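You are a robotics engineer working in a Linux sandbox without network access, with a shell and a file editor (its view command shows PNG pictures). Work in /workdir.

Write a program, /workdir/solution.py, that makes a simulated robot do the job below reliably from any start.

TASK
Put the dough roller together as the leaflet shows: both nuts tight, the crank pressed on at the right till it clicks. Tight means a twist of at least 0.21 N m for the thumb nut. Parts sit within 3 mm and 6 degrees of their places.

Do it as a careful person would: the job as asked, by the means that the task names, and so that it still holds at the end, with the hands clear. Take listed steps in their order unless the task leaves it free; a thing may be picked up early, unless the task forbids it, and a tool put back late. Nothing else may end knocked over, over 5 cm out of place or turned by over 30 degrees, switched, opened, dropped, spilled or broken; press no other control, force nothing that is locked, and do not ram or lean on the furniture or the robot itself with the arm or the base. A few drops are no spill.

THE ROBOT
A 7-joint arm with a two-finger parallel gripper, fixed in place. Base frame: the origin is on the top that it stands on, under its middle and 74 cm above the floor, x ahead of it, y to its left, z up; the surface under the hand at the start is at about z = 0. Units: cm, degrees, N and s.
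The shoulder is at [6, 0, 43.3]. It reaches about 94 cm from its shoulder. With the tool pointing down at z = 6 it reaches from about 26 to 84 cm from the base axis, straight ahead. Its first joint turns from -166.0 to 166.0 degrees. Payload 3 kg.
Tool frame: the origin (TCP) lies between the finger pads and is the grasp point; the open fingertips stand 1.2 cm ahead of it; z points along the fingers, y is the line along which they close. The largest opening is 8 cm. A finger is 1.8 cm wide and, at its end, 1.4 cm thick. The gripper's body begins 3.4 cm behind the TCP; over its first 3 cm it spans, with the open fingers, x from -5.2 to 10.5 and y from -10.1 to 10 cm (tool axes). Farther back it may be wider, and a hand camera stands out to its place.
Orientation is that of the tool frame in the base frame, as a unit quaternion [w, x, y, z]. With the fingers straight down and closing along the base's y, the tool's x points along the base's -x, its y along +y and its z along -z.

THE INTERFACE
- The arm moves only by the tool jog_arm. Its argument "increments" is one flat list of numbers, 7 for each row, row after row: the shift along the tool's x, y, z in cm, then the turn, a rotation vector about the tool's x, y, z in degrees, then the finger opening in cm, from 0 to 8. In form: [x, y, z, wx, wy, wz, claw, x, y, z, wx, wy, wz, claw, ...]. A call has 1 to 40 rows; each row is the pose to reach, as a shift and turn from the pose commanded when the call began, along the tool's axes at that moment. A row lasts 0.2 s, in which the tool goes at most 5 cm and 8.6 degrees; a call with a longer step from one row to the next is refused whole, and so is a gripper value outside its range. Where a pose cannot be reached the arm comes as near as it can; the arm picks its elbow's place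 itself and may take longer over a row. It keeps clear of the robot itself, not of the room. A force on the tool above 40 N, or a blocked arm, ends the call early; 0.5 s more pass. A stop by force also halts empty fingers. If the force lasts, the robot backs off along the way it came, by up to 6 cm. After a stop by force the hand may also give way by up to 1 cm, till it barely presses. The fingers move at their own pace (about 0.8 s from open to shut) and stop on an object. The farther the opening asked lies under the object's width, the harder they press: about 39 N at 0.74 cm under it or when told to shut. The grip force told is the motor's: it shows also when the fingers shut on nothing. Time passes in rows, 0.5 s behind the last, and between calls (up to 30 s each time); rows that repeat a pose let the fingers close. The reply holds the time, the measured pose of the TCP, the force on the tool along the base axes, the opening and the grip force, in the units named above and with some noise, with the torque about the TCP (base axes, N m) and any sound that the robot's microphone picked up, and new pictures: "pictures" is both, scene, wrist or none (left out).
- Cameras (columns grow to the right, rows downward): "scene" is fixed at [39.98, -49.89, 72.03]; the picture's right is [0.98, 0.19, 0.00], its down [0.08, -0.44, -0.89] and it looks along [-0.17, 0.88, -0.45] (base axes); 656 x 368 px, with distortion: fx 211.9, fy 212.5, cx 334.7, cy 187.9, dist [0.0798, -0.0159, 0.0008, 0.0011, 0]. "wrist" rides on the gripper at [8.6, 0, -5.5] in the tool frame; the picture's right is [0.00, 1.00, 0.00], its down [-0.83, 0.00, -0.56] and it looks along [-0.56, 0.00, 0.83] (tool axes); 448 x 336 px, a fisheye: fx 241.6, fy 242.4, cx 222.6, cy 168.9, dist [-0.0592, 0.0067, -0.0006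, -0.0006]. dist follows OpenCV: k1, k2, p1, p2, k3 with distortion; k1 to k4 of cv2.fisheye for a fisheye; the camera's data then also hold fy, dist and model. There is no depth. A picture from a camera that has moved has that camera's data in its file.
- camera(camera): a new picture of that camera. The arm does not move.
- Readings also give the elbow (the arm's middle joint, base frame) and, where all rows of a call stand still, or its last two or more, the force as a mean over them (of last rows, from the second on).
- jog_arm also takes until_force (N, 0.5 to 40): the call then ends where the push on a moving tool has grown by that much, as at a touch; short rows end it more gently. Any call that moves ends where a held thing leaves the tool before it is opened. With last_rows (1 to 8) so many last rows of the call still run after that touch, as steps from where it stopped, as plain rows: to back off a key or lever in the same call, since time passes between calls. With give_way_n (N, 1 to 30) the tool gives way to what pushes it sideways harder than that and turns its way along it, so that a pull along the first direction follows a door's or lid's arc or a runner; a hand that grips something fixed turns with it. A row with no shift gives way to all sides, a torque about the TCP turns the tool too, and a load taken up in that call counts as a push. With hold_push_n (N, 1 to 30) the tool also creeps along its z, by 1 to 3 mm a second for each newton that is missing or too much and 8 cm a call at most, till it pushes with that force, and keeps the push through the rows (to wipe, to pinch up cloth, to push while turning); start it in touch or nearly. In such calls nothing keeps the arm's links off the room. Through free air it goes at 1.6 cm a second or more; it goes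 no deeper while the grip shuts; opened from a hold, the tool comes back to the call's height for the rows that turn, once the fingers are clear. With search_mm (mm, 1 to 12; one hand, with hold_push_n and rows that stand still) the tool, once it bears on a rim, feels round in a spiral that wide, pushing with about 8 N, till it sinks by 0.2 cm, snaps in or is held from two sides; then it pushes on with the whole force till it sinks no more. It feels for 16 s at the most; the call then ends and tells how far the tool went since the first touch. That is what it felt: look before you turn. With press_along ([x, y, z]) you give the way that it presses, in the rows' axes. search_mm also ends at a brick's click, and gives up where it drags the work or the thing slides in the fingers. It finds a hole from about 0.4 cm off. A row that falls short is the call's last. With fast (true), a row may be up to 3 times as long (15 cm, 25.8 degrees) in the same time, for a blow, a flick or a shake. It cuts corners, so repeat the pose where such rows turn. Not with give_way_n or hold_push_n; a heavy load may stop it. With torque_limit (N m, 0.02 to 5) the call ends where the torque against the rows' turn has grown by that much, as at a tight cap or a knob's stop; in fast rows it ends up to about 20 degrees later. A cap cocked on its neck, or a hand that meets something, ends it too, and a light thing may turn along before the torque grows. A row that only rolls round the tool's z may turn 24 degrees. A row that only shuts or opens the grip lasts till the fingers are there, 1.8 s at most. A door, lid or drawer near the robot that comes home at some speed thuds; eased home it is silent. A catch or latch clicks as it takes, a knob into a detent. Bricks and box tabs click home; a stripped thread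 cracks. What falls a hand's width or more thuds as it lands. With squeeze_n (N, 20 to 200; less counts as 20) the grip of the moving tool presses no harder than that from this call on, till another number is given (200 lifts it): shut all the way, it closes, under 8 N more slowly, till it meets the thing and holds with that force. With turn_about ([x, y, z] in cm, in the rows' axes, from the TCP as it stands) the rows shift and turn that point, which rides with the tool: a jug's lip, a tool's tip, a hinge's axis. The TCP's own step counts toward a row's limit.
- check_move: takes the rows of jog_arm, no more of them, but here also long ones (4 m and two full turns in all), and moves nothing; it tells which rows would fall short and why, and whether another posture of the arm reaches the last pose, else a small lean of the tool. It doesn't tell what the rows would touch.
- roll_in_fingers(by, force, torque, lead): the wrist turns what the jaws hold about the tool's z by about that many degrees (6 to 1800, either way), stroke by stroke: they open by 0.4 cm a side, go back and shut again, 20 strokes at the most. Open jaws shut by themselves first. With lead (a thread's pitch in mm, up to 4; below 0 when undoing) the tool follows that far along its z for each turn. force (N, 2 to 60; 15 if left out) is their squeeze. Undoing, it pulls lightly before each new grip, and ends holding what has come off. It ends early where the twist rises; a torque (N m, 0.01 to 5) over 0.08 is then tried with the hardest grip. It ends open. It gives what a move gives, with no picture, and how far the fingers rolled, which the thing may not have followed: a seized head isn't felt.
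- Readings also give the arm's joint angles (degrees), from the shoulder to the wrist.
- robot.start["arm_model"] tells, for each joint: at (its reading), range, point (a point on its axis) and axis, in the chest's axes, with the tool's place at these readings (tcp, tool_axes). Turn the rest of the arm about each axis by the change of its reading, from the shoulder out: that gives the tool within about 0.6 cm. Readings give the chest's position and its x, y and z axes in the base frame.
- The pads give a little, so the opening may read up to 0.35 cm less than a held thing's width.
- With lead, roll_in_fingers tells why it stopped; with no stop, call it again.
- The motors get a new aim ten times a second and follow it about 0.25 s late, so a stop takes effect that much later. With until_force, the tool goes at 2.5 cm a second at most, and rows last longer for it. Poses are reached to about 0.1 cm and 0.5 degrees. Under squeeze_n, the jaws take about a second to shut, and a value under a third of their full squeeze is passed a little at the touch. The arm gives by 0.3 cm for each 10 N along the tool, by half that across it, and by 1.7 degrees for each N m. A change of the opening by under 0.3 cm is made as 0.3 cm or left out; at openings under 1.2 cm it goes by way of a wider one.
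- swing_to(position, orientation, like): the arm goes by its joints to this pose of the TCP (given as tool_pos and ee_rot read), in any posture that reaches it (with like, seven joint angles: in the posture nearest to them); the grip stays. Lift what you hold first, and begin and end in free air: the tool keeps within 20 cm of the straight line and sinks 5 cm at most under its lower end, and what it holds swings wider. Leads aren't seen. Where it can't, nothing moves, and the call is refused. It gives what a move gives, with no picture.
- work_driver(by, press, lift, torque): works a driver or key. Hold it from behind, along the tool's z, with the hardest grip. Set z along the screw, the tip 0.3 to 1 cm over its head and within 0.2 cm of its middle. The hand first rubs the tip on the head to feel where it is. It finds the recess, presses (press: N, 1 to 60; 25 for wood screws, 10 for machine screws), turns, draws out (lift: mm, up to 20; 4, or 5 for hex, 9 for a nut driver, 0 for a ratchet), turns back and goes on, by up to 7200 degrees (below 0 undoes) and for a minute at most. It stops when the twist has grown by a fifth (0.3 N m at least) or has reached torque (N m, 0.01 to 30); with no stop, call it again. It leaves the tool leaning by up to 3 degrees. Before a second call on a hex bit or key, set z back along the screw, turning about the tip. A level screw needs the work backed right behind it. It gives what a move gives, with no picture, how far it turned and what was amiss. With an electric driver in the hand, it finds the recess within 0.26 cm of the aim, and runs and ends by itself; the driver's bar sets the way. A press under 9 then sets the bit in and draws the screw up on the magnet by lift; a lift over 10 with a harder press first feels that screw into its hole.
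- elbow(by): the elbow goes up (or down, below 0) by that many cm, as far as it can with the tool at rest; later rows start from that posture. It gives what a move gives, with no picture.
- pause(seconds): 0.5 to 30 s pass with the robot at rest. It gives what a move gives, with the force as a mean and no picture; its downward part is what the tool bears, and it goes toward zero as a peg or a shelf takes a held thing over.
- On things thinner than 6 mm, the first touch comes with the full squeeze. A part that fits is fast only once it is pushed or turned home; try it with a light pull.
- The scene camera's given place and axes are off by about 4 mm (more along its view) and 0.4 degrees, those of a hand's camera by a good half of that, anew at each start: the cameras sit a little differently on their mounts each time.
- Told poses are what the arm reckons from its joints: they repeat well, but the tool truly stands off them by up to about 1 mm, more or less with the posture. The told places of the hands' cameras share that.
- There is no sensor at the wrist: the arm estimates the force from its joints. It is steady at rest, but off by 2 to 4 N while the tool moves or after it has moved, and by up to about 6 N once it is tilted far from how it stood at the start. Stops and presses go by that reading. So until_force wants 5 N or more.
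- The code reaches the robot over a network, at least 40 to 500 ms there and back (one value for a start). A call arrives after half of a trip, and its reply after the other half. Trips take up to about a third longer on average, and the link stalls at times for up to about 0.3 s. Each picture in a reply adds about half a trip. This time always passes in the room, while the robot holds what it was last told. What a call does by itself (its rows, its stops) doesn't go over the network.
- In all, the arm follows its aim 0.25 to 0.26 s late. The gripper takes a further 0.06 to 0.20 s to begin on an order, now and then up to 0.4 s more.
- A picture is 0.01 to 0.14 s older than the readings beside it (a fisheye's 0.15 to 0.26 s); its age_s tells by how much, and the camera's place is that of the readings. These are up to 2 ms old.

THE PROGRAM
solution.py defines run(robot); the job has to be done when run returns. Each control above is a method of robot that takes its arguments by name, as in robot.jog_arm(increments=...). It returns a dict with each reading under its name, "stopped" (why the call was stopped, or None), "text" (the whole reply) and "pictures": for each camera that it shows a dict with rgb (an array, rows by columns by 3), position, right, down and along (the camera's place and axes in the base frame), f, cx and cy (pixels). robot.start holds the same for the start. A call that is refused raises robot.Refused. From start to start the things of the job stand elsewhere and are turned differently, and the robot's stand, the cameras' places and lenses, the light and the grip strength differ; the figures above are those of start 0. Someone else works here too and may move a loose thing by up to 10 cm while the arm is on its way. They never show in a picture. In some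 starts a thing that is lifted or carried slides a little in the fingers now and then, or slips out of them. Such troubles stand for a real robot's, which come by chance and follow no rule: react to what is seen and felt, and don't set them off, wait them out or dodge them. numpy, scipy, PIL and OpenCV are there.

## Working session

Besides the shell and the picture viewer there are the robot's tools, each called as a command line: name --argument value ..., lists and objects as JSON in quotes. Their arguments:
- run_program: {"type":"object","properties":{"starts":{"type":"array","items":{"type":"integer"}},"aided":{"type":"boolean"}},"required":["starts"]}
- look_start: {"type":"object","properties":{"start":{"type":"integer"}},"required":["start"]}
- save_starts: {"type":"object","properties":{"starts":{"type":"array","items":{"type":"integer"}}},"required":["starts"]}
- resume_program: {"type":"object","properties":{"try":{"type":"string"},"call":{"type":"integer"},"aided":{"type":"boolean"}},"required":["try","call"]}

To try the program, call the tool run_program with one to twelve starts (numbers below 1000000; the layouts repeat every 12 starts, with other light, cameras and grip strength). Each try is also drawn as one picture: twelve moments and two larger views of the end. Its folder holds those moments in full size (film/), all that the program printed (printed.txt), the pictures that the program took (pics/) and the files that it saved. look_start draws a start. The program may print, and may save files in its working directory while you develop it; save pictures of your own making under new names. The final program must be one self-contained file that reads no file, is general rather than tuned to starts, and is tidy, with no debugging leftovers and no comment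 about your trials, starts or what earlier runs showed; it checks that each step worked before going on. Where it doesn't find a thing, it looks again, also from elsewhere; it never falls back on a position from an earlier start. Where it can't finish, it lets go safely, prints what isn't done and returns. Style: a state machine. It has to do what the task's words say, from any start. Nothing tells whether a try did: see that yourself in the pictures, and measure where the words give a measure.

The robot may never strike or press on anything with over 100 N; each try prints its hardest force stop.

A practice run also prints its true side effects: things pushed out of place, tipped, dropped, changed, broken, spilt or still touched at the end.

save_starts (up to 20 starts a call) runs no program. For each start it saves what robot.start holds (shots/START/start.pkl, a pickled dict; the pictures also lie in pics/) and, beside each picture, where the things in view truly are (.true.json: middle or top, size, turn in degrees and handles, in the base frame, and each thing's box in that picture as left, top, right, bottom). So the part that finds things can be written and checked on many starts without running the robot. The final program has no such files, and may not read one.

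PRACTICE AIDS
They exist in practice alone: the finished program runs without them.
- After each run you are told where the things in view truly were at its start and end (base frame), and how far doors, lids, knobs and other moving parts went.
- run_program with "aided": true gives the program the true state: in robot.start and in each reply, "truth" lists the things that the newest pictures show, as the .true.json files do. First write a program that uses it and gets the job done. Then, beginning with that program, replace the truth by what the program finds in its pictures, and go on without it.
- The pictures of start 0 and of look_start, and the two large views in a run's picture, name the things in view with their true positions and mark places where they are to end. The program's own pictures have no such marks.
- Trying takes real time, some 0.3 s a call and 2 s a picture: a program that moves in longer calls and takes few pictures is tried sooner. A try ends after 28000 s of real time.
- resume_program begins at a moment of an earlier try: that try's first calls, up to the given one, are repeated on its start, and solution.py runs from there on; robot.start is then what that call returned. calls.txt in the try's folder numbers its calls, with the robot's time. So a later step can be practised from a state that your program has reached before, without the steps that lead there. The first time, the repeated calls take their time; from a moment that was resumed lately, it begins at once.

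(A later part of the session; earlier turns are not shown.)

```bash
cd /workdir && wc -l src/*.py dev/*.py && cat build.sh && cat src/10_geometry.py src/20_models.py
```

```text
   237 src/10_geometry.py
   201 src/20_models.py
   257 src/30_fit.py
   134 src/35_find.py
   175 src/40_arm.py
   278 src/50_plan.py
   491 src/60_job.py
    57 dev/aid.py
    28 dev/aid2.py
    52 dev/ba.py
    42 dev/cam.py
    53 dev/draw.py
    19 dev/e1.py
    16 dev/e2.py
    47 dev/lib0.py
    56 dev/shapes0.py
    16 dev/snap.py
    13 dev/x1.py
    22 dev/x2.py
    23 dev/x3.py
    15 dev/x4.py
    21 dev/x5.py
  2253 total
cd /workdir; cat src/[1-6]*.py "$@" > solution.py; python -c "import ast;ast.parse(open('solution.py').read())"
import copy
import functools
import itertools

import cv2
import numpy as np
from scipy import ndimage
from scipy.spatial.transform import Rotation

# ---------------------------------------------------------------- geometry

X, Y, Z = np.eye(3)


def unit(v):
    v = np.asarray(v, float)
    return v / (np.linalg.norm(v, axis=-1, keepdims=True) + 1e-12)


def shift(x=0.0, y=0.0, z=0.0):
    T = np.eye(4)
    T[:3, 3] = x, y, z
    return T


def turn(axis, degrees=1.0):
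    """The turn about an axis; the axis' length multiplies the angle."""
    T = np.eye(4)
    T[:3, :3] = Rotation.from_rotvec(np.multiply(axis, degrees), degrees=True).as_matrix()
    return T


def frame(x_axis, y_axis, z_axis, origin=(0, 0, 0)):
    T = shift(*origin)
    T[:3, :3] = Rotation.from_matrix(np.array([x_axis, y_axis, z_axis], float).T).as_matrix()
    return T


def inverse(T):
    U = np.eye(4)
    U[:3, :3] = T[:3, :3].T
    U[:3, 3] = -T[:3, :3].T @ T[:3, 3]
    return U


def apply(T, points):
    return np.asarray(points, float) @ T[:3, :3].T + T[:3, 3]


def as_step(T):
    """A pose as six numbers: shift in cm and rotation vector in degrees."""
    return np.r_[T[:3, 3], Rotation.from_matrix(T[:3, :3]).as_rotvec(degrees=True)]


def from_step(step):
    return shift(*step[:3]) @ turn(step[3:])


def apart(A, B):
    """Distance and angle between two poses."""
    step = as_step(inverse(A) @ B)
    return np.linalg.norm(step[:3]), np.linalg.norm(step[3:])


def heading(v):
    return np.degrees(np.arctan2(v[1], v[0]))


def wrap(degrees, period=360.0):
    return (degrees + period / 2) % period - period / 2


def steps(low, high, pitch):
    """Evenly spread values from low to high, no farther apart than pitch."""
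    return np.linspace(low, high, int(np.ceil((high - low) / pitch - 1e-6)) + 1)


def grid(*axes):
    return np.stack(np.meshgrid(*axes, indexing="ij"), -1).reshape(-1, len(axes))


class Solid:
    """A box, or with axis (0, 1, 2) the cylinder that fills this box."""

    def __init__(self, colour, x, y, z, axis=None, rims=(-1, 1)):
        bounds = np.sort(np.array([(-b, b) if np.isscalar(b) else b for b in (x, y, z)], float))
        self.colour, self.axis, self.rims = colour, axis, rims
        self.centre, self.half = bounds.mean(1), (bounds[:, 1] - bounds[:, 0]) / 2
        if axis is not None:
            self.across = [i for i in range(3) if i != axis]
            self.radius = self.half[self.across[0]]

    def distance(self, points):
        """Signed distance of points from the surface."""
        q = np.abs(points - self.centre) - self.half
        if self.axis is not None:
            radial = np.linalg.norm((points - self.centre)[..., self.across], axis=-1)
            q = np.stack([radial - self.radius, q[..., self.axis]], -1)
        return np.linalg.norm(np.maximum(q, 0), axis=-1) + np.minimum(q.max(-1), 0)

    def entry(self, origin, rays, grow=0.0):
        """How far along each ray it enters the solid; inf where it misses."""
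        o = origin - self.centre
        d = np.where(np.abs(rays) < 1e-9, 1e-9, rays)
        a, b = (-self.half - grow - o) / d, (self.half + grow - o) / d
        near, far = np.minimum(a, b).max(1), np.maximum(a, b).min(1)
        if self.axis is not None:
            o, d = o[self.across], d[:, self.across]
            dd, od = (d * d).sum(1), d @ o
            square = od * od - dd * (o @ o - (self.radius + grow) ** 2)
            root = np.sqrt(np.maximum(square, 0))
            near = np.maximum(near, (-od - root) / dd)
            far = np.where(square > 0, np.minimum(far, (root - od) / dd), -np.inf)
        return np.where((near < far) & (near > 0), near, np.inf)

    def skin(self, pitch):
        """Points spread over the surface, and their normals."""
        points, normals = [], []
        if self.axis is None:
            for i, side in itertools.product(range(3), (-1, 1)):
                points.append(grid(*[[side * h] if j == i else steps(-h, h, pitch)
                                     for j, h in enumerate(self.half)]))
                normals.append(np.tile(side * np.eye(3)[i], (len(points[-1]), 1)))
        else:
            along, length = np.eye(3)[self.axis], self.half[self.axis]
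            ring = circle(self.axis, self.radius, pitch)[0]
            for h in steps(-length, length, pitch):
                points.append(ring + h * along)
                normals.append(ring / self.radius)
            for side, r in itertools.product((-1, 1), steps(0, self.radius, pitch)[:-1]):
                points.append(circle(self.axis, r, pitch)[0] + side * length * along)
                normals.append(np.tile(side * along, (len(points[-1]), 1)))
        return np.vstack(points) + self.centre, np.vstack(normals)


def rod(colour, axis, radius, span, at=(0.0, 0.0), rims=(-1, 1)):
    """A cylinder along an axis; at is its place along the other two."""
    bounds = [(c - radius, c + radius) for c in at]
    bounds.insert(axis, span)
    return Solid(colour, *bounds, axis=axis, rims=rims)


def circle(axis, radius, pitch):
    """Points and tangents of a circle about a coordinate axis."""
    count = max(8, int(np.ceil(2 * np.pi * radius / pitch))) if radius else 1
    angle = (np.arange(count)[:, None] + 0.5) * 2 * np.pi / count
    u, v = np.eye(3)[(axis + 1) % 3], np.eye(3)[(axis + 2) % 3]
    return radius * (np.cos(angle) * u + np.sin(angle) * v), np.cos(angle) * v - np.sin(angle) * u


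class Shape:
    """A union of solids. Bores are rods that only show as rims in its faces."""

    def __init__(self, solids, bores=(), pitch=0.25, edges=True):
        self.solids, self.bores, self.pitch = list(solids), list(bores), pitch
        self.low = np.min([s.centre - s.half for s in self.solids], 0)
        self.high = np.max([s.centre + s.half for s in self.solids], 0)
        self.centre = (self.low + self.high) / 2
        self.radius = np.linalg.norm(self.high - self.centre)
        if edges:
            self.edges, self.tangents = self._creases()

    def distance(self, points):
        return np.min([s.distance(points) for s in self.solids], 0)

    def skin(self, pitch):
        """Points of the outer surface, their normals and colours."""
        parts = [s.skin(pitch) for s in self.solids]
        points, normals = (np.vstack(a) for a in zip(*parts))
        colours = np.concatenate([[s.colour] * len(p) for s, (p, _) in zip(self.solids, parts)])
        outer = self.distance(points + 0.02 * normals) > 0.01
        return points[outer], normals[outer], colours[outer]

    def _creases(self):
        found = []
        for solid in self.solids:
            for points, tangents, u, v in self._edges_of(solid):
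                probes = [points + 0.01 * (a * u + b * v) for a in (-1, 1) for b in (-1, 1)]
                crease = sum(self.distance(p) < 0 for p in probes) % 2 == 1
                found.append(np.c_[points, tangents][crease])
        for bore in self.bores:
            found += [np.c_[p, t] for p, t, _, _ in self._edges_of(bore, self.pitch * 0.7)]
        found = np.vstack(found + [np.zeros((0, 6))])
        return found[:, :3], found[:, 3:]

    def _edges_of(self, solid, pitch=None):
        axes, pitch = np.eye(3), pitch or self.pitch
        if solid.axis is not None:
            ring, tangents = circle(solid.axis, solid.radius, pitch)
            for side in solid.rims:
                end = solid.centre + side * solid.half * axes[solid.axis]
                yield ring + end, tangents, unit(ring), axes[solid.axis]
            return
        for i, a, b in itertools.product(range(3), (-1, 1), (-1, 1)):
            u, v = axes[(i + 1) % 3], axes[(i + 2) % 3]
            corner = solid.centre + solid.half * (a * u + b * v)
            points = corner + self._stations(solid.half[i], pitch)[:, None] * axes[i]
            yield points, np.tile(axes[i], (len(points), 1)), u, v

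    @staticmethod
    def _stations(half, pitch):
        marks = steps(-half, half, pitch)
        return (marks[1:] + marks[:-1]) / 2

    def outline(self, eye):
        """Points and tangents of the creases and of the round sides as seen from eye."""
        points, tangents = [self.edges], [self.tangents]
        for s in self.solids:
            if s.axis is None:
                continue
            along = np.eye(3)[s.axis]
            toward = (eye - s.centre) * (1 - along)
            cosine = s.radius / np.linalg.norm(toward)
            if cosine > 0.9:
                continue
            line = s.centre + self._stations(s.half[s.axis], self.pitch)[:, None] * along
            sideways = np.sqrt(1 - cosine ** 2) * np.cross(along, unit(toward))
            for side in (-1, 1):
                points.append(line + s.radius * (cosine * unit(toward) + side * sideways))
                tangents.append(np.tile(along, (len(line), 1)))
        return np.vstack(points), np.vstack(tangents)


def cast(bodies, origin, rays, grow=0.0):
    """Distance to the first of the (shape, pose) bodies along unit rays, and the colour there."""
    reach, colour = np.full(len(rays), np.inf), np.zeros(len(rays), int)
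    for shape, T in bodies:
        centre = apply(T, shape.centre) - origin
        close = np.flatnonzero(centre @ centre - (rays @ centre) ** 2 < (shape.radius + abs(grow)) ** 2)
        if not len(close):
            continue
        o, d = apply(inverse(T), origin), rays[close] @ T[:3, :3]
        for solid in shape.solids:
            t = solid.entry(o, d, grow)
            nearer = t < reach[close]
            reach[close[nearer]], colour[close[nearer]] = t[nearer], solid.colour
    return reach, colour


# ---------------------------------------------------------------- the hand and the kit

WOOD, BLUE, RED, DARK, WHITE, STEEL, BROWN = range(7)
PALETTE = np.array([(190, 170, 122), (55, 85, 150), (200, 65, 60), (55, 55, 55),
                    (225, 225, 220), (170, 170, 170), (135, 85, 58)], float)
SHINY = np.isin(np.arange(len(PALETTE)), (WHITE, STEEL))
OPPONENT = np.array([(1 / 3, 1 / 3, 1 / 3), (-0.6, -0.6, 1.2), (1.0, -1.0, 0.0)], np.float32)
TONE = np.log(PALETTE + 30) @ OPPONENT.T

OPEN = 8.0
PAD_HALF, PAD_TIP = 0.9, 1.2
DOWN = frame(-X, Y, -Z)
CAMERA = frame(Y, (-0.827, 0, -0.562), (-0.562, 0, 0.827), (8.6, 0, -5.5))


@functools.lru_cache(64)
def hand_shape(opening, camera=False):
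    """Fingers, body and camera in the tool frame."""
    solids = [Solid(WHITE, 2.1, 10.1, (-6.0, -3.6)), Solid(WHITE, 2.7, 10.4, (-15.0, -6.0)),
              Solid(DARK, (-5.3, -2.4), 1.8, (-8.4, -4.6)), rod(WHITE, 2, 4.6, (-17.0, -10.3))]
    if camera:
        solids += [Solid(DARK, (7.0, 10.9), 1.5, (-8.5, -4.9)), Solid(DARK, (2.5, 7.2), 0.8, (-10.2, -6.9))]
    for side in (-1, 1):
        for colour, width, inner, outer, span in ((DARK, PAD_HALF, 0.0, 1.45, (-0.8, PAD_TIP)),
                                                  (WHITE, 1.0, 0.9, 2.1, (-2.0, -0.8)),
                                                  (WHITE, 1.05, 1.2, 2.7, (-3.6, -1.8))):
            solids.append(Solid(colour, width, (side * (opening / 2 + inner), side * (opening / 2 + outer)), span))
    return Shape(solids, edges=False)


STAND_SHAPE = Shape([Solid(DARK, (-5.0, 14.6), (-13.5, 21.8), (6.2, 10.2)), rod(WHITE, 2, 8.0, (10.0, 36.0), (6.0, 0.0))],
                    pitch=0.8)

POST_X, POST_Y, POST_TOP, PLATE_TOP, SOCKET_Y = 8.1, 1.9, 13.0, 1.4, 4.7
BLOCK_HEIGHT, TOP_HEIGHT, BAR_HEIGHT, AXLE_HEIGHT = 3.7, 1.6, 0.8, 3.0
SHAFT_END = 11.1
THREAD_LENGTH, THREAD_PITCH_MM, TIGHT = 0.75, 1.25, 0.21


def base_shape():
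    solids = [Solid(STEEL, 9.43, 7.43, (PLATE_TOP - 0.1, PLATE_TOP))]  # its sides only mirror the table
    rim = (PLATE_TOP, PLATE_TOP + 1.0)
    for a in (-1, 1):
        solids += [rod(STEEL, 2, 0.39, (PLATE_TOP, 10.0), (a * POST_X, -POST_Y), rims=(1,)),
                   rod(STEEL, 2, 0.39, (PLATE_TOP, 12.85), (a * POST_X, POST_Y), rims=(1,))]
        y = a * SOCKET_Y
        for b in (-1, 1):
            solids += [Solid(DARK, 3.47, (y + b * 1.61, y + b * 1.97), rim),
                       Solid(DARK, (b * 3.11, b * 3.47), (y - 1.97, y + 1.97), rim)]
    return Shape(solids, pitch=0.4)


def leaflet_shape():
    return Shape([Solid(WHITE, 21.0, (0.0, 32.0), (-0.3, 0.0))], pitch=0.8)


def post_holes(height):
    return [rod(DARK, 2, 0.48, (0, height), (0, a * POST_Y)) for a in (-1, 1)]


def roller_shape(colour, right_end):
    return Shape([rod(colour, 0, 1.75, 6.63), rod(STEEL, 0, 0.59, (-8.92, right_end - 0.18)),
                  rod(STEEL, 0, 0.42, (-9.1, right_end))], [rod(STEEL, 0, 1.0, 6.63)])


BASE_SHAPE = base_shape()
BLOCK_SHAPE = Shape([Solid(BLUE, 0.9, 2.9, (0, 2.4))]
                    + [Solid(BLUE, 0.9, (a * 0.67, a * 2.9), (0, BLOCK_HEIGHT)) for a in (-1, 1)],
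                    post_holes(BLOCK_HEIGHT), 0.2)
TOP_SHAPE = Shape([Solid(DARK, 0.9, 2.9, (0, TOP_HEIGHT))], post_holes(TOP_HEIGHT), 0.2)
BAR_SHAPE = Shape([Solid(STEEL, 9.5, 1.1, (0, BAR_HEIGHT))],
                  [rod(DARK, 2, 0.49, (0, BAR_HEIGHT), (a * POST_X, 0)) for a in (-1, 1)])
NUT_SHAPE = Shape([rod(RED, 2, 1.46, (0.55, 1.6)), rod(RED, 2, 0.8, (0, 0.55), rims=())],
                  [rod(DARK, 2, 0.42, (0, 1.6))], 0.15)
SHELF_SHAPE = Shape([Solid(WHITE, 3.0, 1.45, (0, 4.1)), Solid(WHITE, 6.38, 2.48, (4.1, 4.62))]
                    + [Solid(WHITE, (a * 5.84, a * 6.38), 2.48, (4.1, 6.08)) for a in (-1, 1)], pitch=0.3)
PLAIN_SHAPE = roller_shape(WHITE, 9.1)
DRIVE_SHAPE = roller_shape(STEEL, SHAFT_END)
CRANK_SHAPE = Shape([rod(STEEL, 0, 1.08, (0, 1.95)), Solid(STEEL, (0, 0.7), (0.8, 5.5), 0.67),
                     rod(STEEL, 0, 1.1, (0, 0.7), (5.5, 0)), rod(BROWN, 0, 1.07, (0.7, 4.92), (5.5, 0))],
                    [rod(DARK, 0, 0.78, (0, 1.4), rims=(-1,))], 0.2)
REST_SHAPE = Shape([Solid(BROWN, 6.0, 7.0, (0, 0.6))]
                   + [Solid(BROWN, (x - 0.5, x + 0.5), (y - 0.3, y + 0.3), (0.6, 1.6))
                      for x in (-5, 5) for y in (-6.3, -1.7, 1.7, 6.3)], pitch=0.5)

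HALF_TURN = turn(Z, 180)
ON_FACE, ON_END, UPSIDE_DOWN = turn(Y, 90), turn(X, 90), turn(X, 180)


class Kind:
    """A kind of thing.

    pinches are the places to take it, as (point, closing axis, width, cost). twins are the turns that leave
    it fit for its place, rests the ways it can lie on the table, the usual one first. spin is the axis of a
    round thing."""

    def __init__(self, name, shape, pinches=(), twins=(HALF_TURN,), rests=(), spin=None, pitch=0.4):
        self.name, self.shape, self.pinches, self.spin = name, shape, pinches, spin
        self.twins, self.telltale, self.doubt = [np.eye(4), *twins], None, 0.3
        self.skin = shape.skin(pitch)[0]
        self.rests = [shift(z=-apply(T, self.skin)[:, 2].min()) @ T for T in (np.eye(4), *rests)]


def around(axis, pitch, whole=360):
    return [turn(axis, angle) for angle in range(0, whole, pitch)]


BASE = Kind("base", BASE_SHAPE)
BLOCK = Kind("bearing block", BLOCK_SHAPE,
             [((0, 0, 2.7), Y, 5.8, 0.0), ((0, 0, 1.85), Y, 5.8, 0.4), ((0, 0, 1.5), X, 1.8, 0.8)]
             + [((0, y, 2.7), X, 1.8, 0.5) for y in (-1.9, 1.9)] + [((0, y, 1.85), Z, 3.7, 0.5) for y in (-1.9, 1.9)],
             rests=(ON_FACE, ON_END, UPSIDE_DOWN))
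TOP = Kind("top block", TOP_SHAPE,
           [((0, 0, 0.8), Y, 5.8, 0.0), ((0, 0, 0.8), X, 1.8, 0.3), ((0, 0, 0.8), Z, 1.6, 0.3)]
           + [((0, y, 0.8), X, 1.8, 0.6) for y in (-1.9, 1.9)],
           (HALF_TURN, shift(z=TOP_HEIGHT) @ UPSIDE_DOWN), (ON_FACE, ON_END))
BAR = Kind("tie bar", BAR_SHAPE,
           [((x, 0, 0.5), Y, 2.2, 0.2 * abs(x)) for x in (0, -2, 2, -4, 4)] + [((0, 0, 0.4), Z, 0.8, 0.3)],
           rests=(ON_END,))
NUT = Kind("thumb nut", NUT_SHAPE, [((0, 0, 1.1), T[:3, 0], 2.92, 0.0) for T in around(Z, 30, 180)],
           around(Z, 30)[1:], (UPSIDE_DOWN, ON_FACE), Z, 0.3)
SHELF = Kind("dough shelf", SHELF_SHAPE,
             [((x, 0, 5.2), Y, 4.96, 0.15 * abs(x)) for x in (0, -2.5, 2.5)] + [((0, 0, 2.8), Y, 2.9, 0.6)]
             + [((x, 0, 6.05), X, 0.54, 0.3) for x in (-6.11, 6.11)]
             + [((0, 0, 2.8), X, 6.0, 0.6), ((0, 0, 2.3), Z, 4.62, 0.6)],
             rests=(ON_END, UPSIDE_DOWN))
ROLLER_PINCHES = [((x, 0, 0.3), Y, 3.5, abs(x)) for x in (0, -1.2, 1.2, -2.4, 2.4)]
ROLLS = [turn(X, angle) for angle in (-10, 10)]
PLAIN = Kind("plain roller", PLAIN_SHAPE, ROLLER_PINCHES, [HALF_TURN, *ROLLS, *(HALF_TURN @ ROLLS)], spin=X)
DRIVE = Kind("drive roller", DRIVE_SHAPE, ROLLER_PINCHES, ROLLS, spin=X)
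CRANK = Kind("crank", CRANK_SHAPE,
             [((1.8, 0, 0), Y, 2.16, 0.0), ((2.0, 0, 0), Y, 2.16, 0.3), ((2.8, 5.5, 0), Y, 2.14, 3.0)],
             around(X, 15)[1:], (UPSIDE_DOWN, turn(Y, -90)), pitch=0.3)
REST = Kind("roller rest", REST_SHAPE, pitch=0.8)
LEAFLET = Kind("leaflet", leaflet_shape(), twins=(), pitch=1.0)
STAND = Kind("stand", STAND_SHAPE, pitch=0.8)
BASE.rests, LEAFLET.rests = [np.eye(4)], [turn(X, 54)]
BASE.telltale = Shape([rod(STEEL, 2, 0.39, (10.4, 12.85), (x, POST_Y), rims=(1,)) for x in (-POST_X, POST_X)])
DRIVE.telltale = Shape([rod(STEEL, 0, 0.59, (9.5, SHAFT_END - 0.18), rims=(1,))])
BASE.doubt, REST.doubt = 0.45, 0.2
ROLLER_ON_REST = shift(z=2.33)
PLAIN.rests.insert(0, ROLLER_ON_REST)
DRIVE.rests.insert(0, ROLLER_ON_REST)

KIT = {BASE: 1, LEAFLET: 1, BLOCK: 4, NUT: 2, TOP: 2, SHELF: 2, PLAIN: 1, DRIVE: 1, BAR: 1, CRANK: 1, REST: 1}


class Step:
    """A part's place in the frame of the base, the way out of it, and how long that way is guided."""

    def __init__(self, name, kind, place, guided, way=Z):
        self.name, self.kind, self.place, self.guided, self.way = name, kind, shift(*place), guided, way
        self.part, self.done = None, False


def leaflet_steps():
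    def pair(name, kind, z, y=0.0):
        return [Step(f"{side} {name}", kind, (x, y, z), POST_TOP - z)
                for side, x in (("right", POST_X), ("left", -POST_X))]

    upper = PLATE_TOP + BLOCK_HEIGHT
    top = upper + BLOCK_HEIGHT
    bar = top + TOP_HEIGHT
    return [*pair("lower bearing block", BLOCK, PLATE_TOP),
            Step("plain roller", PLAIN, (0, 0, PLATE_TOP + AXLE_HEIGHT), 1.6),
            Step("rear shelf", SHELF, (0, SOCKET_Y, PLATE_TOP), 1.0),
            Step("front shelf", SHELF, (0, -SOCKET_Y, PLATE_TOP), 1.0),
            *pair("upper bearing block", BLOCK, upper),
            Step("drive roller", DRIVE, (0, 0, upper + AXLE_HEIGHT), 1.6),
            *pair("top block", TOP, top),
            Step("tie bar", BAR, (0, POST_Y, bar), POST_TOP - bar),
            *pair("thumb nut", NUT, bar + BAR_HEIGHT + THREAD_LENGTH, POST_Y),
            Step("crank", CRANK, (SHAFT_END - 1.4, 0, upper + AXLE_HEIGHT), 1.4, X)]


class Thing:
    def __init__(self, kind, pose):
        self.kind, self.pose, self.seated = kind, pose, False
        self.failed_grips = []

    @property
    def body(self):
        return self.kind.shape, self.pose

    @property
    def middle(self):
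        return apply(self.pose, self.kind.shape.centre)


def machine(things, base):
    """The base with the parts on it as one kind of thing."""
    solids = []
    for thing in things:
        for solid in thing.kind.shape.solids:
            solids.append(copy.copy(solid))
            solids[-1].centre = apply(inverse(base) @ thing.pose, solid.centre)
    whole = Kind("machine", Shape(solids, pitch=0.4))
    whole.rests, whole.telltale = BASE.rests, BASE.telltale
    return whole
```

```bash
cd /workdir && cat src/30_fit.py
```

```text
# ---------------------------------------------------------------- fitting shapes to pictures

EDGE_TRUST = 0.3  # the points along one edge share most of their error


def ramp(values, zero, one):
    return np.clip((values - zero) / (one - zero), 0, 1)


def sample(image, pixels):
    """Bilinear samples of an image at an array of pixel places."""
    flat = np.clip(pixels.reshape(-1, 2), -1e4, 1e4).astype(np.float32)
    padded = np.zeros((-(-max(len(flat), 1) // 512) * 512, 2), np.float32)
    padded[:len(flat)] = flat
    values = cv2.remap(image, padded.reshape(-1, 512, 2), None, cv2.INTER_LINEAR,
                       borderMode=cv2.BORDER_REPLICATE)
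    return values.reshape(len(padded), -1)[:len(flat)].reshape(pixels.shape[:-1] + image.shape[2:])


class View:
    """One picture of the wrist camera, with the hand that is in it."""

    def __init__(self, picture, opening, mount):
        self.rgb = np.ascontiguousarray(picture["rgb"])
        self.smooth = cv2.GaussianBlur(self.rgb.astype(np.float32), (0, 0), 0.6)
        self.focus, self.axis = np.array([picture["f"], picture["fy"]]), np.array([picture["cx"], picture["cy"]])
        self.distortion = np.r_[1, picture["dist"]]
        self.told = frame(picture["right"], picture["down"], picture["along"], picture["position"])
        self.tool = self.told @ inverse(CAMERA)
        self.hand = [(hand_shape(opening), self.tool)]
        self.remount(mount)

    def remount(self, mount):
        """Corrects the told place of the camera by the error of its mount."""
        self.pose = self.told @ mount
        self.eye = self.pose[:3, 3]

    def bent(self, angle):
        return angle * np.polyval(self.distortion[::-1], angle * angle)

    def project(self, points):
        local = (points - self.eye) @ self.pose[:3, :3]
        aside = np.hypot(local[..., :1], local[..., 1:2]) + 1e-9
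        angle = np.minimum(np.arctan2(aside, local[..., 2:]), 1.5)
        return self.axis + self.focus * local[..., :2] * self.bent(angle) / aside

    def rays(self, pixels):
        aside, angles = (pixels - self.axis) / self.focus, steps(0, 1.5, 0.01)
        angle = np.interp(np.linalg.norm(aside, axis=1), self.bent(angles), angles)[:, None]
        return np.c_[unit(aside) * np.sin(angle), np.cos(angle)] @ self.pose[:3, :3].T

    def shows(self, pixels, border=3):
        height, width = self.rgb.shape[:2]
        u, v = pixels[..., 0], pixels[..., 1]
        return ((u > border) & (u < width - 1 - border) & (v > border) & (v < height - 1 - border)
                & (np.hypot(u - self.axis[0], v - self.axis[1]) < 0.9 * self.focus[0]))

    def sees(self, points, bodies=()):
        """Which points lie in the picture, hidden neither by the hand nor by the bodies."""
        seen = self.shows(self.project(points))
        index = np.flatnonzero(seen)
        rays = points[index] - self.eye
        depth, rays = np.linalg.norm(rays, axis=1), unit(rays)
        first = np.minimum(cast(bodies, self.eye, rays, -0.02)[0], cast(self.hand, self.eye, rays, 0.25)[0])
        seen[index] = first > depth - 0.05
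        return seen


class Edges:
    """The edges of a posed shape that a view shows, and the contrast found across each.

    Offsets across an edge are in pixels, but close to the lens in units of FINEST cm."""

    PITCH, FINEST = 0.5, 0.04

    def __init__(self, view, shape, T, others, reach):
        bodies = [(shape, T)] + list(others)
        points, tangents = shape.outline(apply(inverse(T), view.eye))
        points, tangents = apply(T, points), tangents @ T[:3, :3].T
        slant = np.linalg.norm(np.cross(tangents, unit(points - view.eye)), axis=1)
        keep = view.sees(points, bodies) & (slant > 0.25)
        self.view, self.points, tangents = view, points[keep], tangents[keep]
        self.pixels = view.project(self.points)
        slopes = np.stack([view.project(self.points + 0.01 * a) - self.pixels for a in (X, Y, Z)], -1) / 0.01
        along = np.einsum("nij,nj->ni", slopes, tangents)
        self.length = np.minimum(np.linalg.norm(along, axis=1) * shape.pitch / 3, 1.5)
        along = unit(along)
        scale = np.maximum(self.FINEST * view.focus[0] / np.linalg.norm(self.points - view.eye, axis=1), 1)
        self.normals = np.stack([-along[:, 1], along[:, 0]], 1) * scale[:, None]
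        self.slopes = np.einsum("ni,nij->nj", self.normals, slopes) / scale[:, None] ** 2
        aside = self.slopes / (self.slopes ** 2).sum(1, keepdims=True)
        before, after = (cast(bodies, view.eye, unit(self.points + s * aside - view.eye))[1] for s in (-1, 1))
        self.before, self.after, self.contrast = before, after, before != after
        self.weight = self.length * np.where(self.contrast, 1.0, 0.4)
        self.offsets = np.arange(-reach, reach + 1e-6, self.PITCH)
        self.strength = self._profiles(along, before, after)
        behind, ahead = (sample(view.smooth, self.pixels + s * self.normals).sum(1) for s in (-1.5, 1.5))
        self.bloom = 0.45 * (behind - ahead) / (behind + ahead + 1) / scale  # light bleeds into the darker side

    def _profiles(self, along, before, after):
        across = np.r_[self.offsets[0] - self.PITCH, self.offsets, self.offsets[-1] + self.PITCH]
        places = self.pixels[:, None] + across[:, None] * self.normals[:, None]
        colours = sum(sample(self.view.smooth, places + s * along[:, None]) for s in (-1.3, 0, 1.3)) / 3
        level = colours.mean(1, keepdims=True) + 30
        change = ((colours[:, 2:] - colours[:, :-2]) / level) @ OPPONENT.T
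        expected = TONE[after] - TONE[before]
        expected[SHINY[before] | SHINY[after], 0] *= 0.0
        expected[(before == DARK) != (after == DARK), 0] = np.where(after == DARK, -1, 1)[
            (before == DARK) != (after == DARK)]
        sure = np.linalg.norm(expected, axis=1, keepdims=True) > 0.15
        agreement = np.einsum("nmc,nc->nm", unit(change), unit(expected))
        gate = np.where(sure, np.clip(0.6 + 1.5 * agreement, 0.1, 1.0), 1.0)
        return np.linalg.norm(change, axis=2) * gate * self.view.shows(places[:, 1:-1], 1)

    def peaks(self, count=3):
        """Offsets in pixels and firmness (0 to 1) of the strongest edges across each point."""
        a, b, c = self.strength[:, :-2], self.strength[:, 1:-1], self.strength[:, 2:]
        height = np.where((b > a) & (b >= c), b, 0)
        offset = self.offsets[1:-1] + self.PITCH * np.clip(0.5 * (a - c) / (a - 2 * b + c - 1e-9), -1, 1)
        best = np.argsort(-height, 1)[:, :count]
        height = np.take_along_axis(height, best, 1)
        return np.take_along_axis(offset, best, 1) - self.bloom[:, None], firmness(height)

    def motion(self, T):
        """Pixels that each point moves across its edge for a small step of the frame T."""
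        slopes = self.slopes @ T[:3, :3]
        return np.c_[slopes, np.radians(np.cross(apply(inverse(T), self.points), slopes))]


def firmness(strength):
    return strength ** 2 / (strength ** 2 + 0.06 ** 2)


def pull(offsets, firm, moved, width):
    """For each edge point: the offset that its nearby peaks agree on, and their weight."""
    share = firm * np.exp(-0.5 * ((offsets - moved[:, None]) / width) ** 2)
    total = share.sum(1) + 1e-9
    return (share * offsets).sum(1) / total, total / (total + 0.3) * firm.max(1, initial=0)


def edges_of(group, views, others, move, reach):
    """The edges of a group of (shape, pose) bodies, moved together, in each view."""
    group = [(shape, move @ T) for shape, T in group]
    return [Edges(view, shape, T, group[:i] + group[i + 1:] + others, reach)
            for view in views for i, (shape, T) in enumerate(group)]


def search(group, views, others, pivot, spans):
    """The best move of a group on a grid of steps in the frame pivot. spans: step's index -> (range, pitch)."""
    index = list(spans)
    trials = grid(*[steps(-span, span, pitch) for span, pitch in spans.values()])
    score = np.zeros(len(trials))
    radius = max(shape.radius for shape, _ in group)
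    travel = np.linalg.norm([s if i < 3 else np.radians(s) * radius for i, (s, _) in spans.items()])
    for view in views:
        reach = min(np.ceil(travel * view.focus[0] / np.linalg.norm(pivot[:3, 3] - view.eye)) + 3, 45)
        for edges in edges_of(group, [view], others, np.eye(4), reach):
            if len(edges.points):
                firm = cv2.GaussianBlur(np.sqrt(edges.strength * firmness(edges.strength)), (9, 1), 1.6)
                firm = np.minimum(firm, 0.5) * edges.weight[:, None]
                moved = edges.motion(pivot)[:, index] @ trials.T
                column = np.clip(np.rint((moved + reach) / Edges.PITCH), 0, firm.shape[1] - 1)
                score += np.take_along_axis(firm, column.astype(int), 1).sum(0)
    step = np.zeros(6)
    step[index] = trials[score.argmax()]
    return step


class Fit:
    """A group's step in the frame of its pivot and the same as a move in the room.

    seen is how much of its outline the views should show, and support the share of that which they do."""

    def __init__(self, step, pivot, support, seen):
        self.step, self.support, self.seen = step, support, seen
        self.move = pivot @ from_step(step) @ inverse(pivot)


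def refine(group, views, others, pivot, freedom, first=np.zeros(6), widths=(2.0, 1.2, 0.8)):
    """Draws a group onto the edges in the views, from a first step on; freedom is the steps' prior spread."""
    stiffness = np.diag(1 / np.maximum(freedom, 1e-4) ** 2)
    total = np.array(first, float)
    for width in widths:
        here = pivot @ from_step(total)
        edges = edges_of(group, views, others, here @ inverse(pivot), 2 * width + 2)
        motion = np.vstack([e.motion(here) for e in edges])
        weight = np.concatenate([e.weight for e in edges]) * EDGE_TRUST
        offsets, firm = (np.vstack(a) for a in zip(*[e.peaks() for e in edges]))
        step = np.zeros(6)
        for _ in range(8):
            target, trust = pull(offsets, firm, motion @ step, width)
            weighted = motion.T * (weight * trust)
            step = np.linalg.solve(weighted @ motion + stiffness, weighted @ target - stiffness @ (total - first))
        total += step
    counted = np.concatenate([e.length * e.contrast for e in edges])
    found = (firm * (np.abs(offsets - (motion @ step)[:, None]) < 1.0)).max(1, initial=0)
    return Fit(total, pivot, counted @ found / (counted.sum() + 1e-6), counted.sum())


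def settle(group, views, others, pivot, freedom, spans):
    """Fits a group from where it is thought to be, unless a search finds a place that fits clearly better."""
    near = refine(group, views, others, pivot, freedom)
    first = search(group, views, others, pivot, spans)
    if all(abs(first[i] - near.step[i]) < pitch for i, (_, pitch) in spans.items()):
        return near
    far = refine(group, views, others, pivot, freedom, first)
    return far if (far.support - near.support) * min(near.seen, far.seen) > 3 else near


def in_fingers(shape, pose, view, others):
    """The fit and pose of a pinched part, which may have slid between the pads or swivelled about them."""
    pitch = min(np.degrees(0.12 / shape.radius), 2.0)
    freedom, spans = [0.2, 0.12, 0.15, 0.8, 2.5, 0.6], {0: (1.3, 0.13), 2: (1.3, 0.13), 4: (4, pitch)}
    best = -np.inf, None, None
    for angle in sorted(range(-42, 43, 7), key=abs):
        start = view.tool @ turn(Y, angle) @ inverse(view.tool) @ pose
        fit = settle([(shape, start)], [view], others, view.tool, freedom, spans)
        merit = fit.support * fit.seen / (fit.seen + 10) - abs(angle) / 300
        best = max(best, (merit, fit, fit.move @ start), key=lambda entry: entry[0])
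        if best[0] > 0.75:
            break
    return best[1:]


def calibrate(views, bodies, mount):
    """Finds the error of the wrist camera's mount from views of resting bodies.

    Returns it with the bodies' poses. The arm's own error is allowed for in each view."""
    spreads = [[0.25] * 3 + [0.3] * 3] + [[1, 1, 0.005, 0.01, 0.01, 3]] * len(bodies)
    spreads += [[0.035] * 3 + [0.03] * 3] * len(views)
    stiffness = np.diag(1 / np.concatenate(spreads) ** 2)
    total = np.zeros((len(spreads), 6))
    total[0] = as_step(mount)
    for width in (3.0, 2.0, 1.2, 0.8, 0.8):
        posed = [(shape, T @ from_step(step)) for (shape, T), step in zip(bodies, total[1:])]
        rows = []
        for k, view in enumerate(views, 1 + len(bodies)):
            view.remount(from_step(total[0] + total[k]))
            for i, (shape, T) in enumerate(posed):
                edges = Edges(view, shape, T, posed[:i] + posed[i + 1:], 2 * width + 2)
                motion = np.zeros((len(edges.points),) + total.shape)
                motion[:, 0] = motion[:, k] = -edges.motion(view.pose)
                motion[:, 1 + i] = edges.motion(T)
                rows.append((motion.reshape(len(motion), total.size), edges.weight * EDGE_TRUST, *edges.peaks()))
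        motion, weight, offsets, firm = (np.concatenate(a) for a in zip(*rows))
        step = np.zeros(total.size)
        for _ in range(8):
            target, trust = pull(offsets, firm, motion @ step, width)
            weighted = motion.T * (weight * trust)
            step = np.linalg.solve(weighted @ motion + stiffness, weighted @ target - stiffness @ total.ravel())
        total += step.reshape(total.shape)
    mount = from_step(total[0])
    for view in views:
        view.remount(mount)
    return mount, [T @ from_step(step) for (_, T), step in zip(bodies, total[1:])]
```

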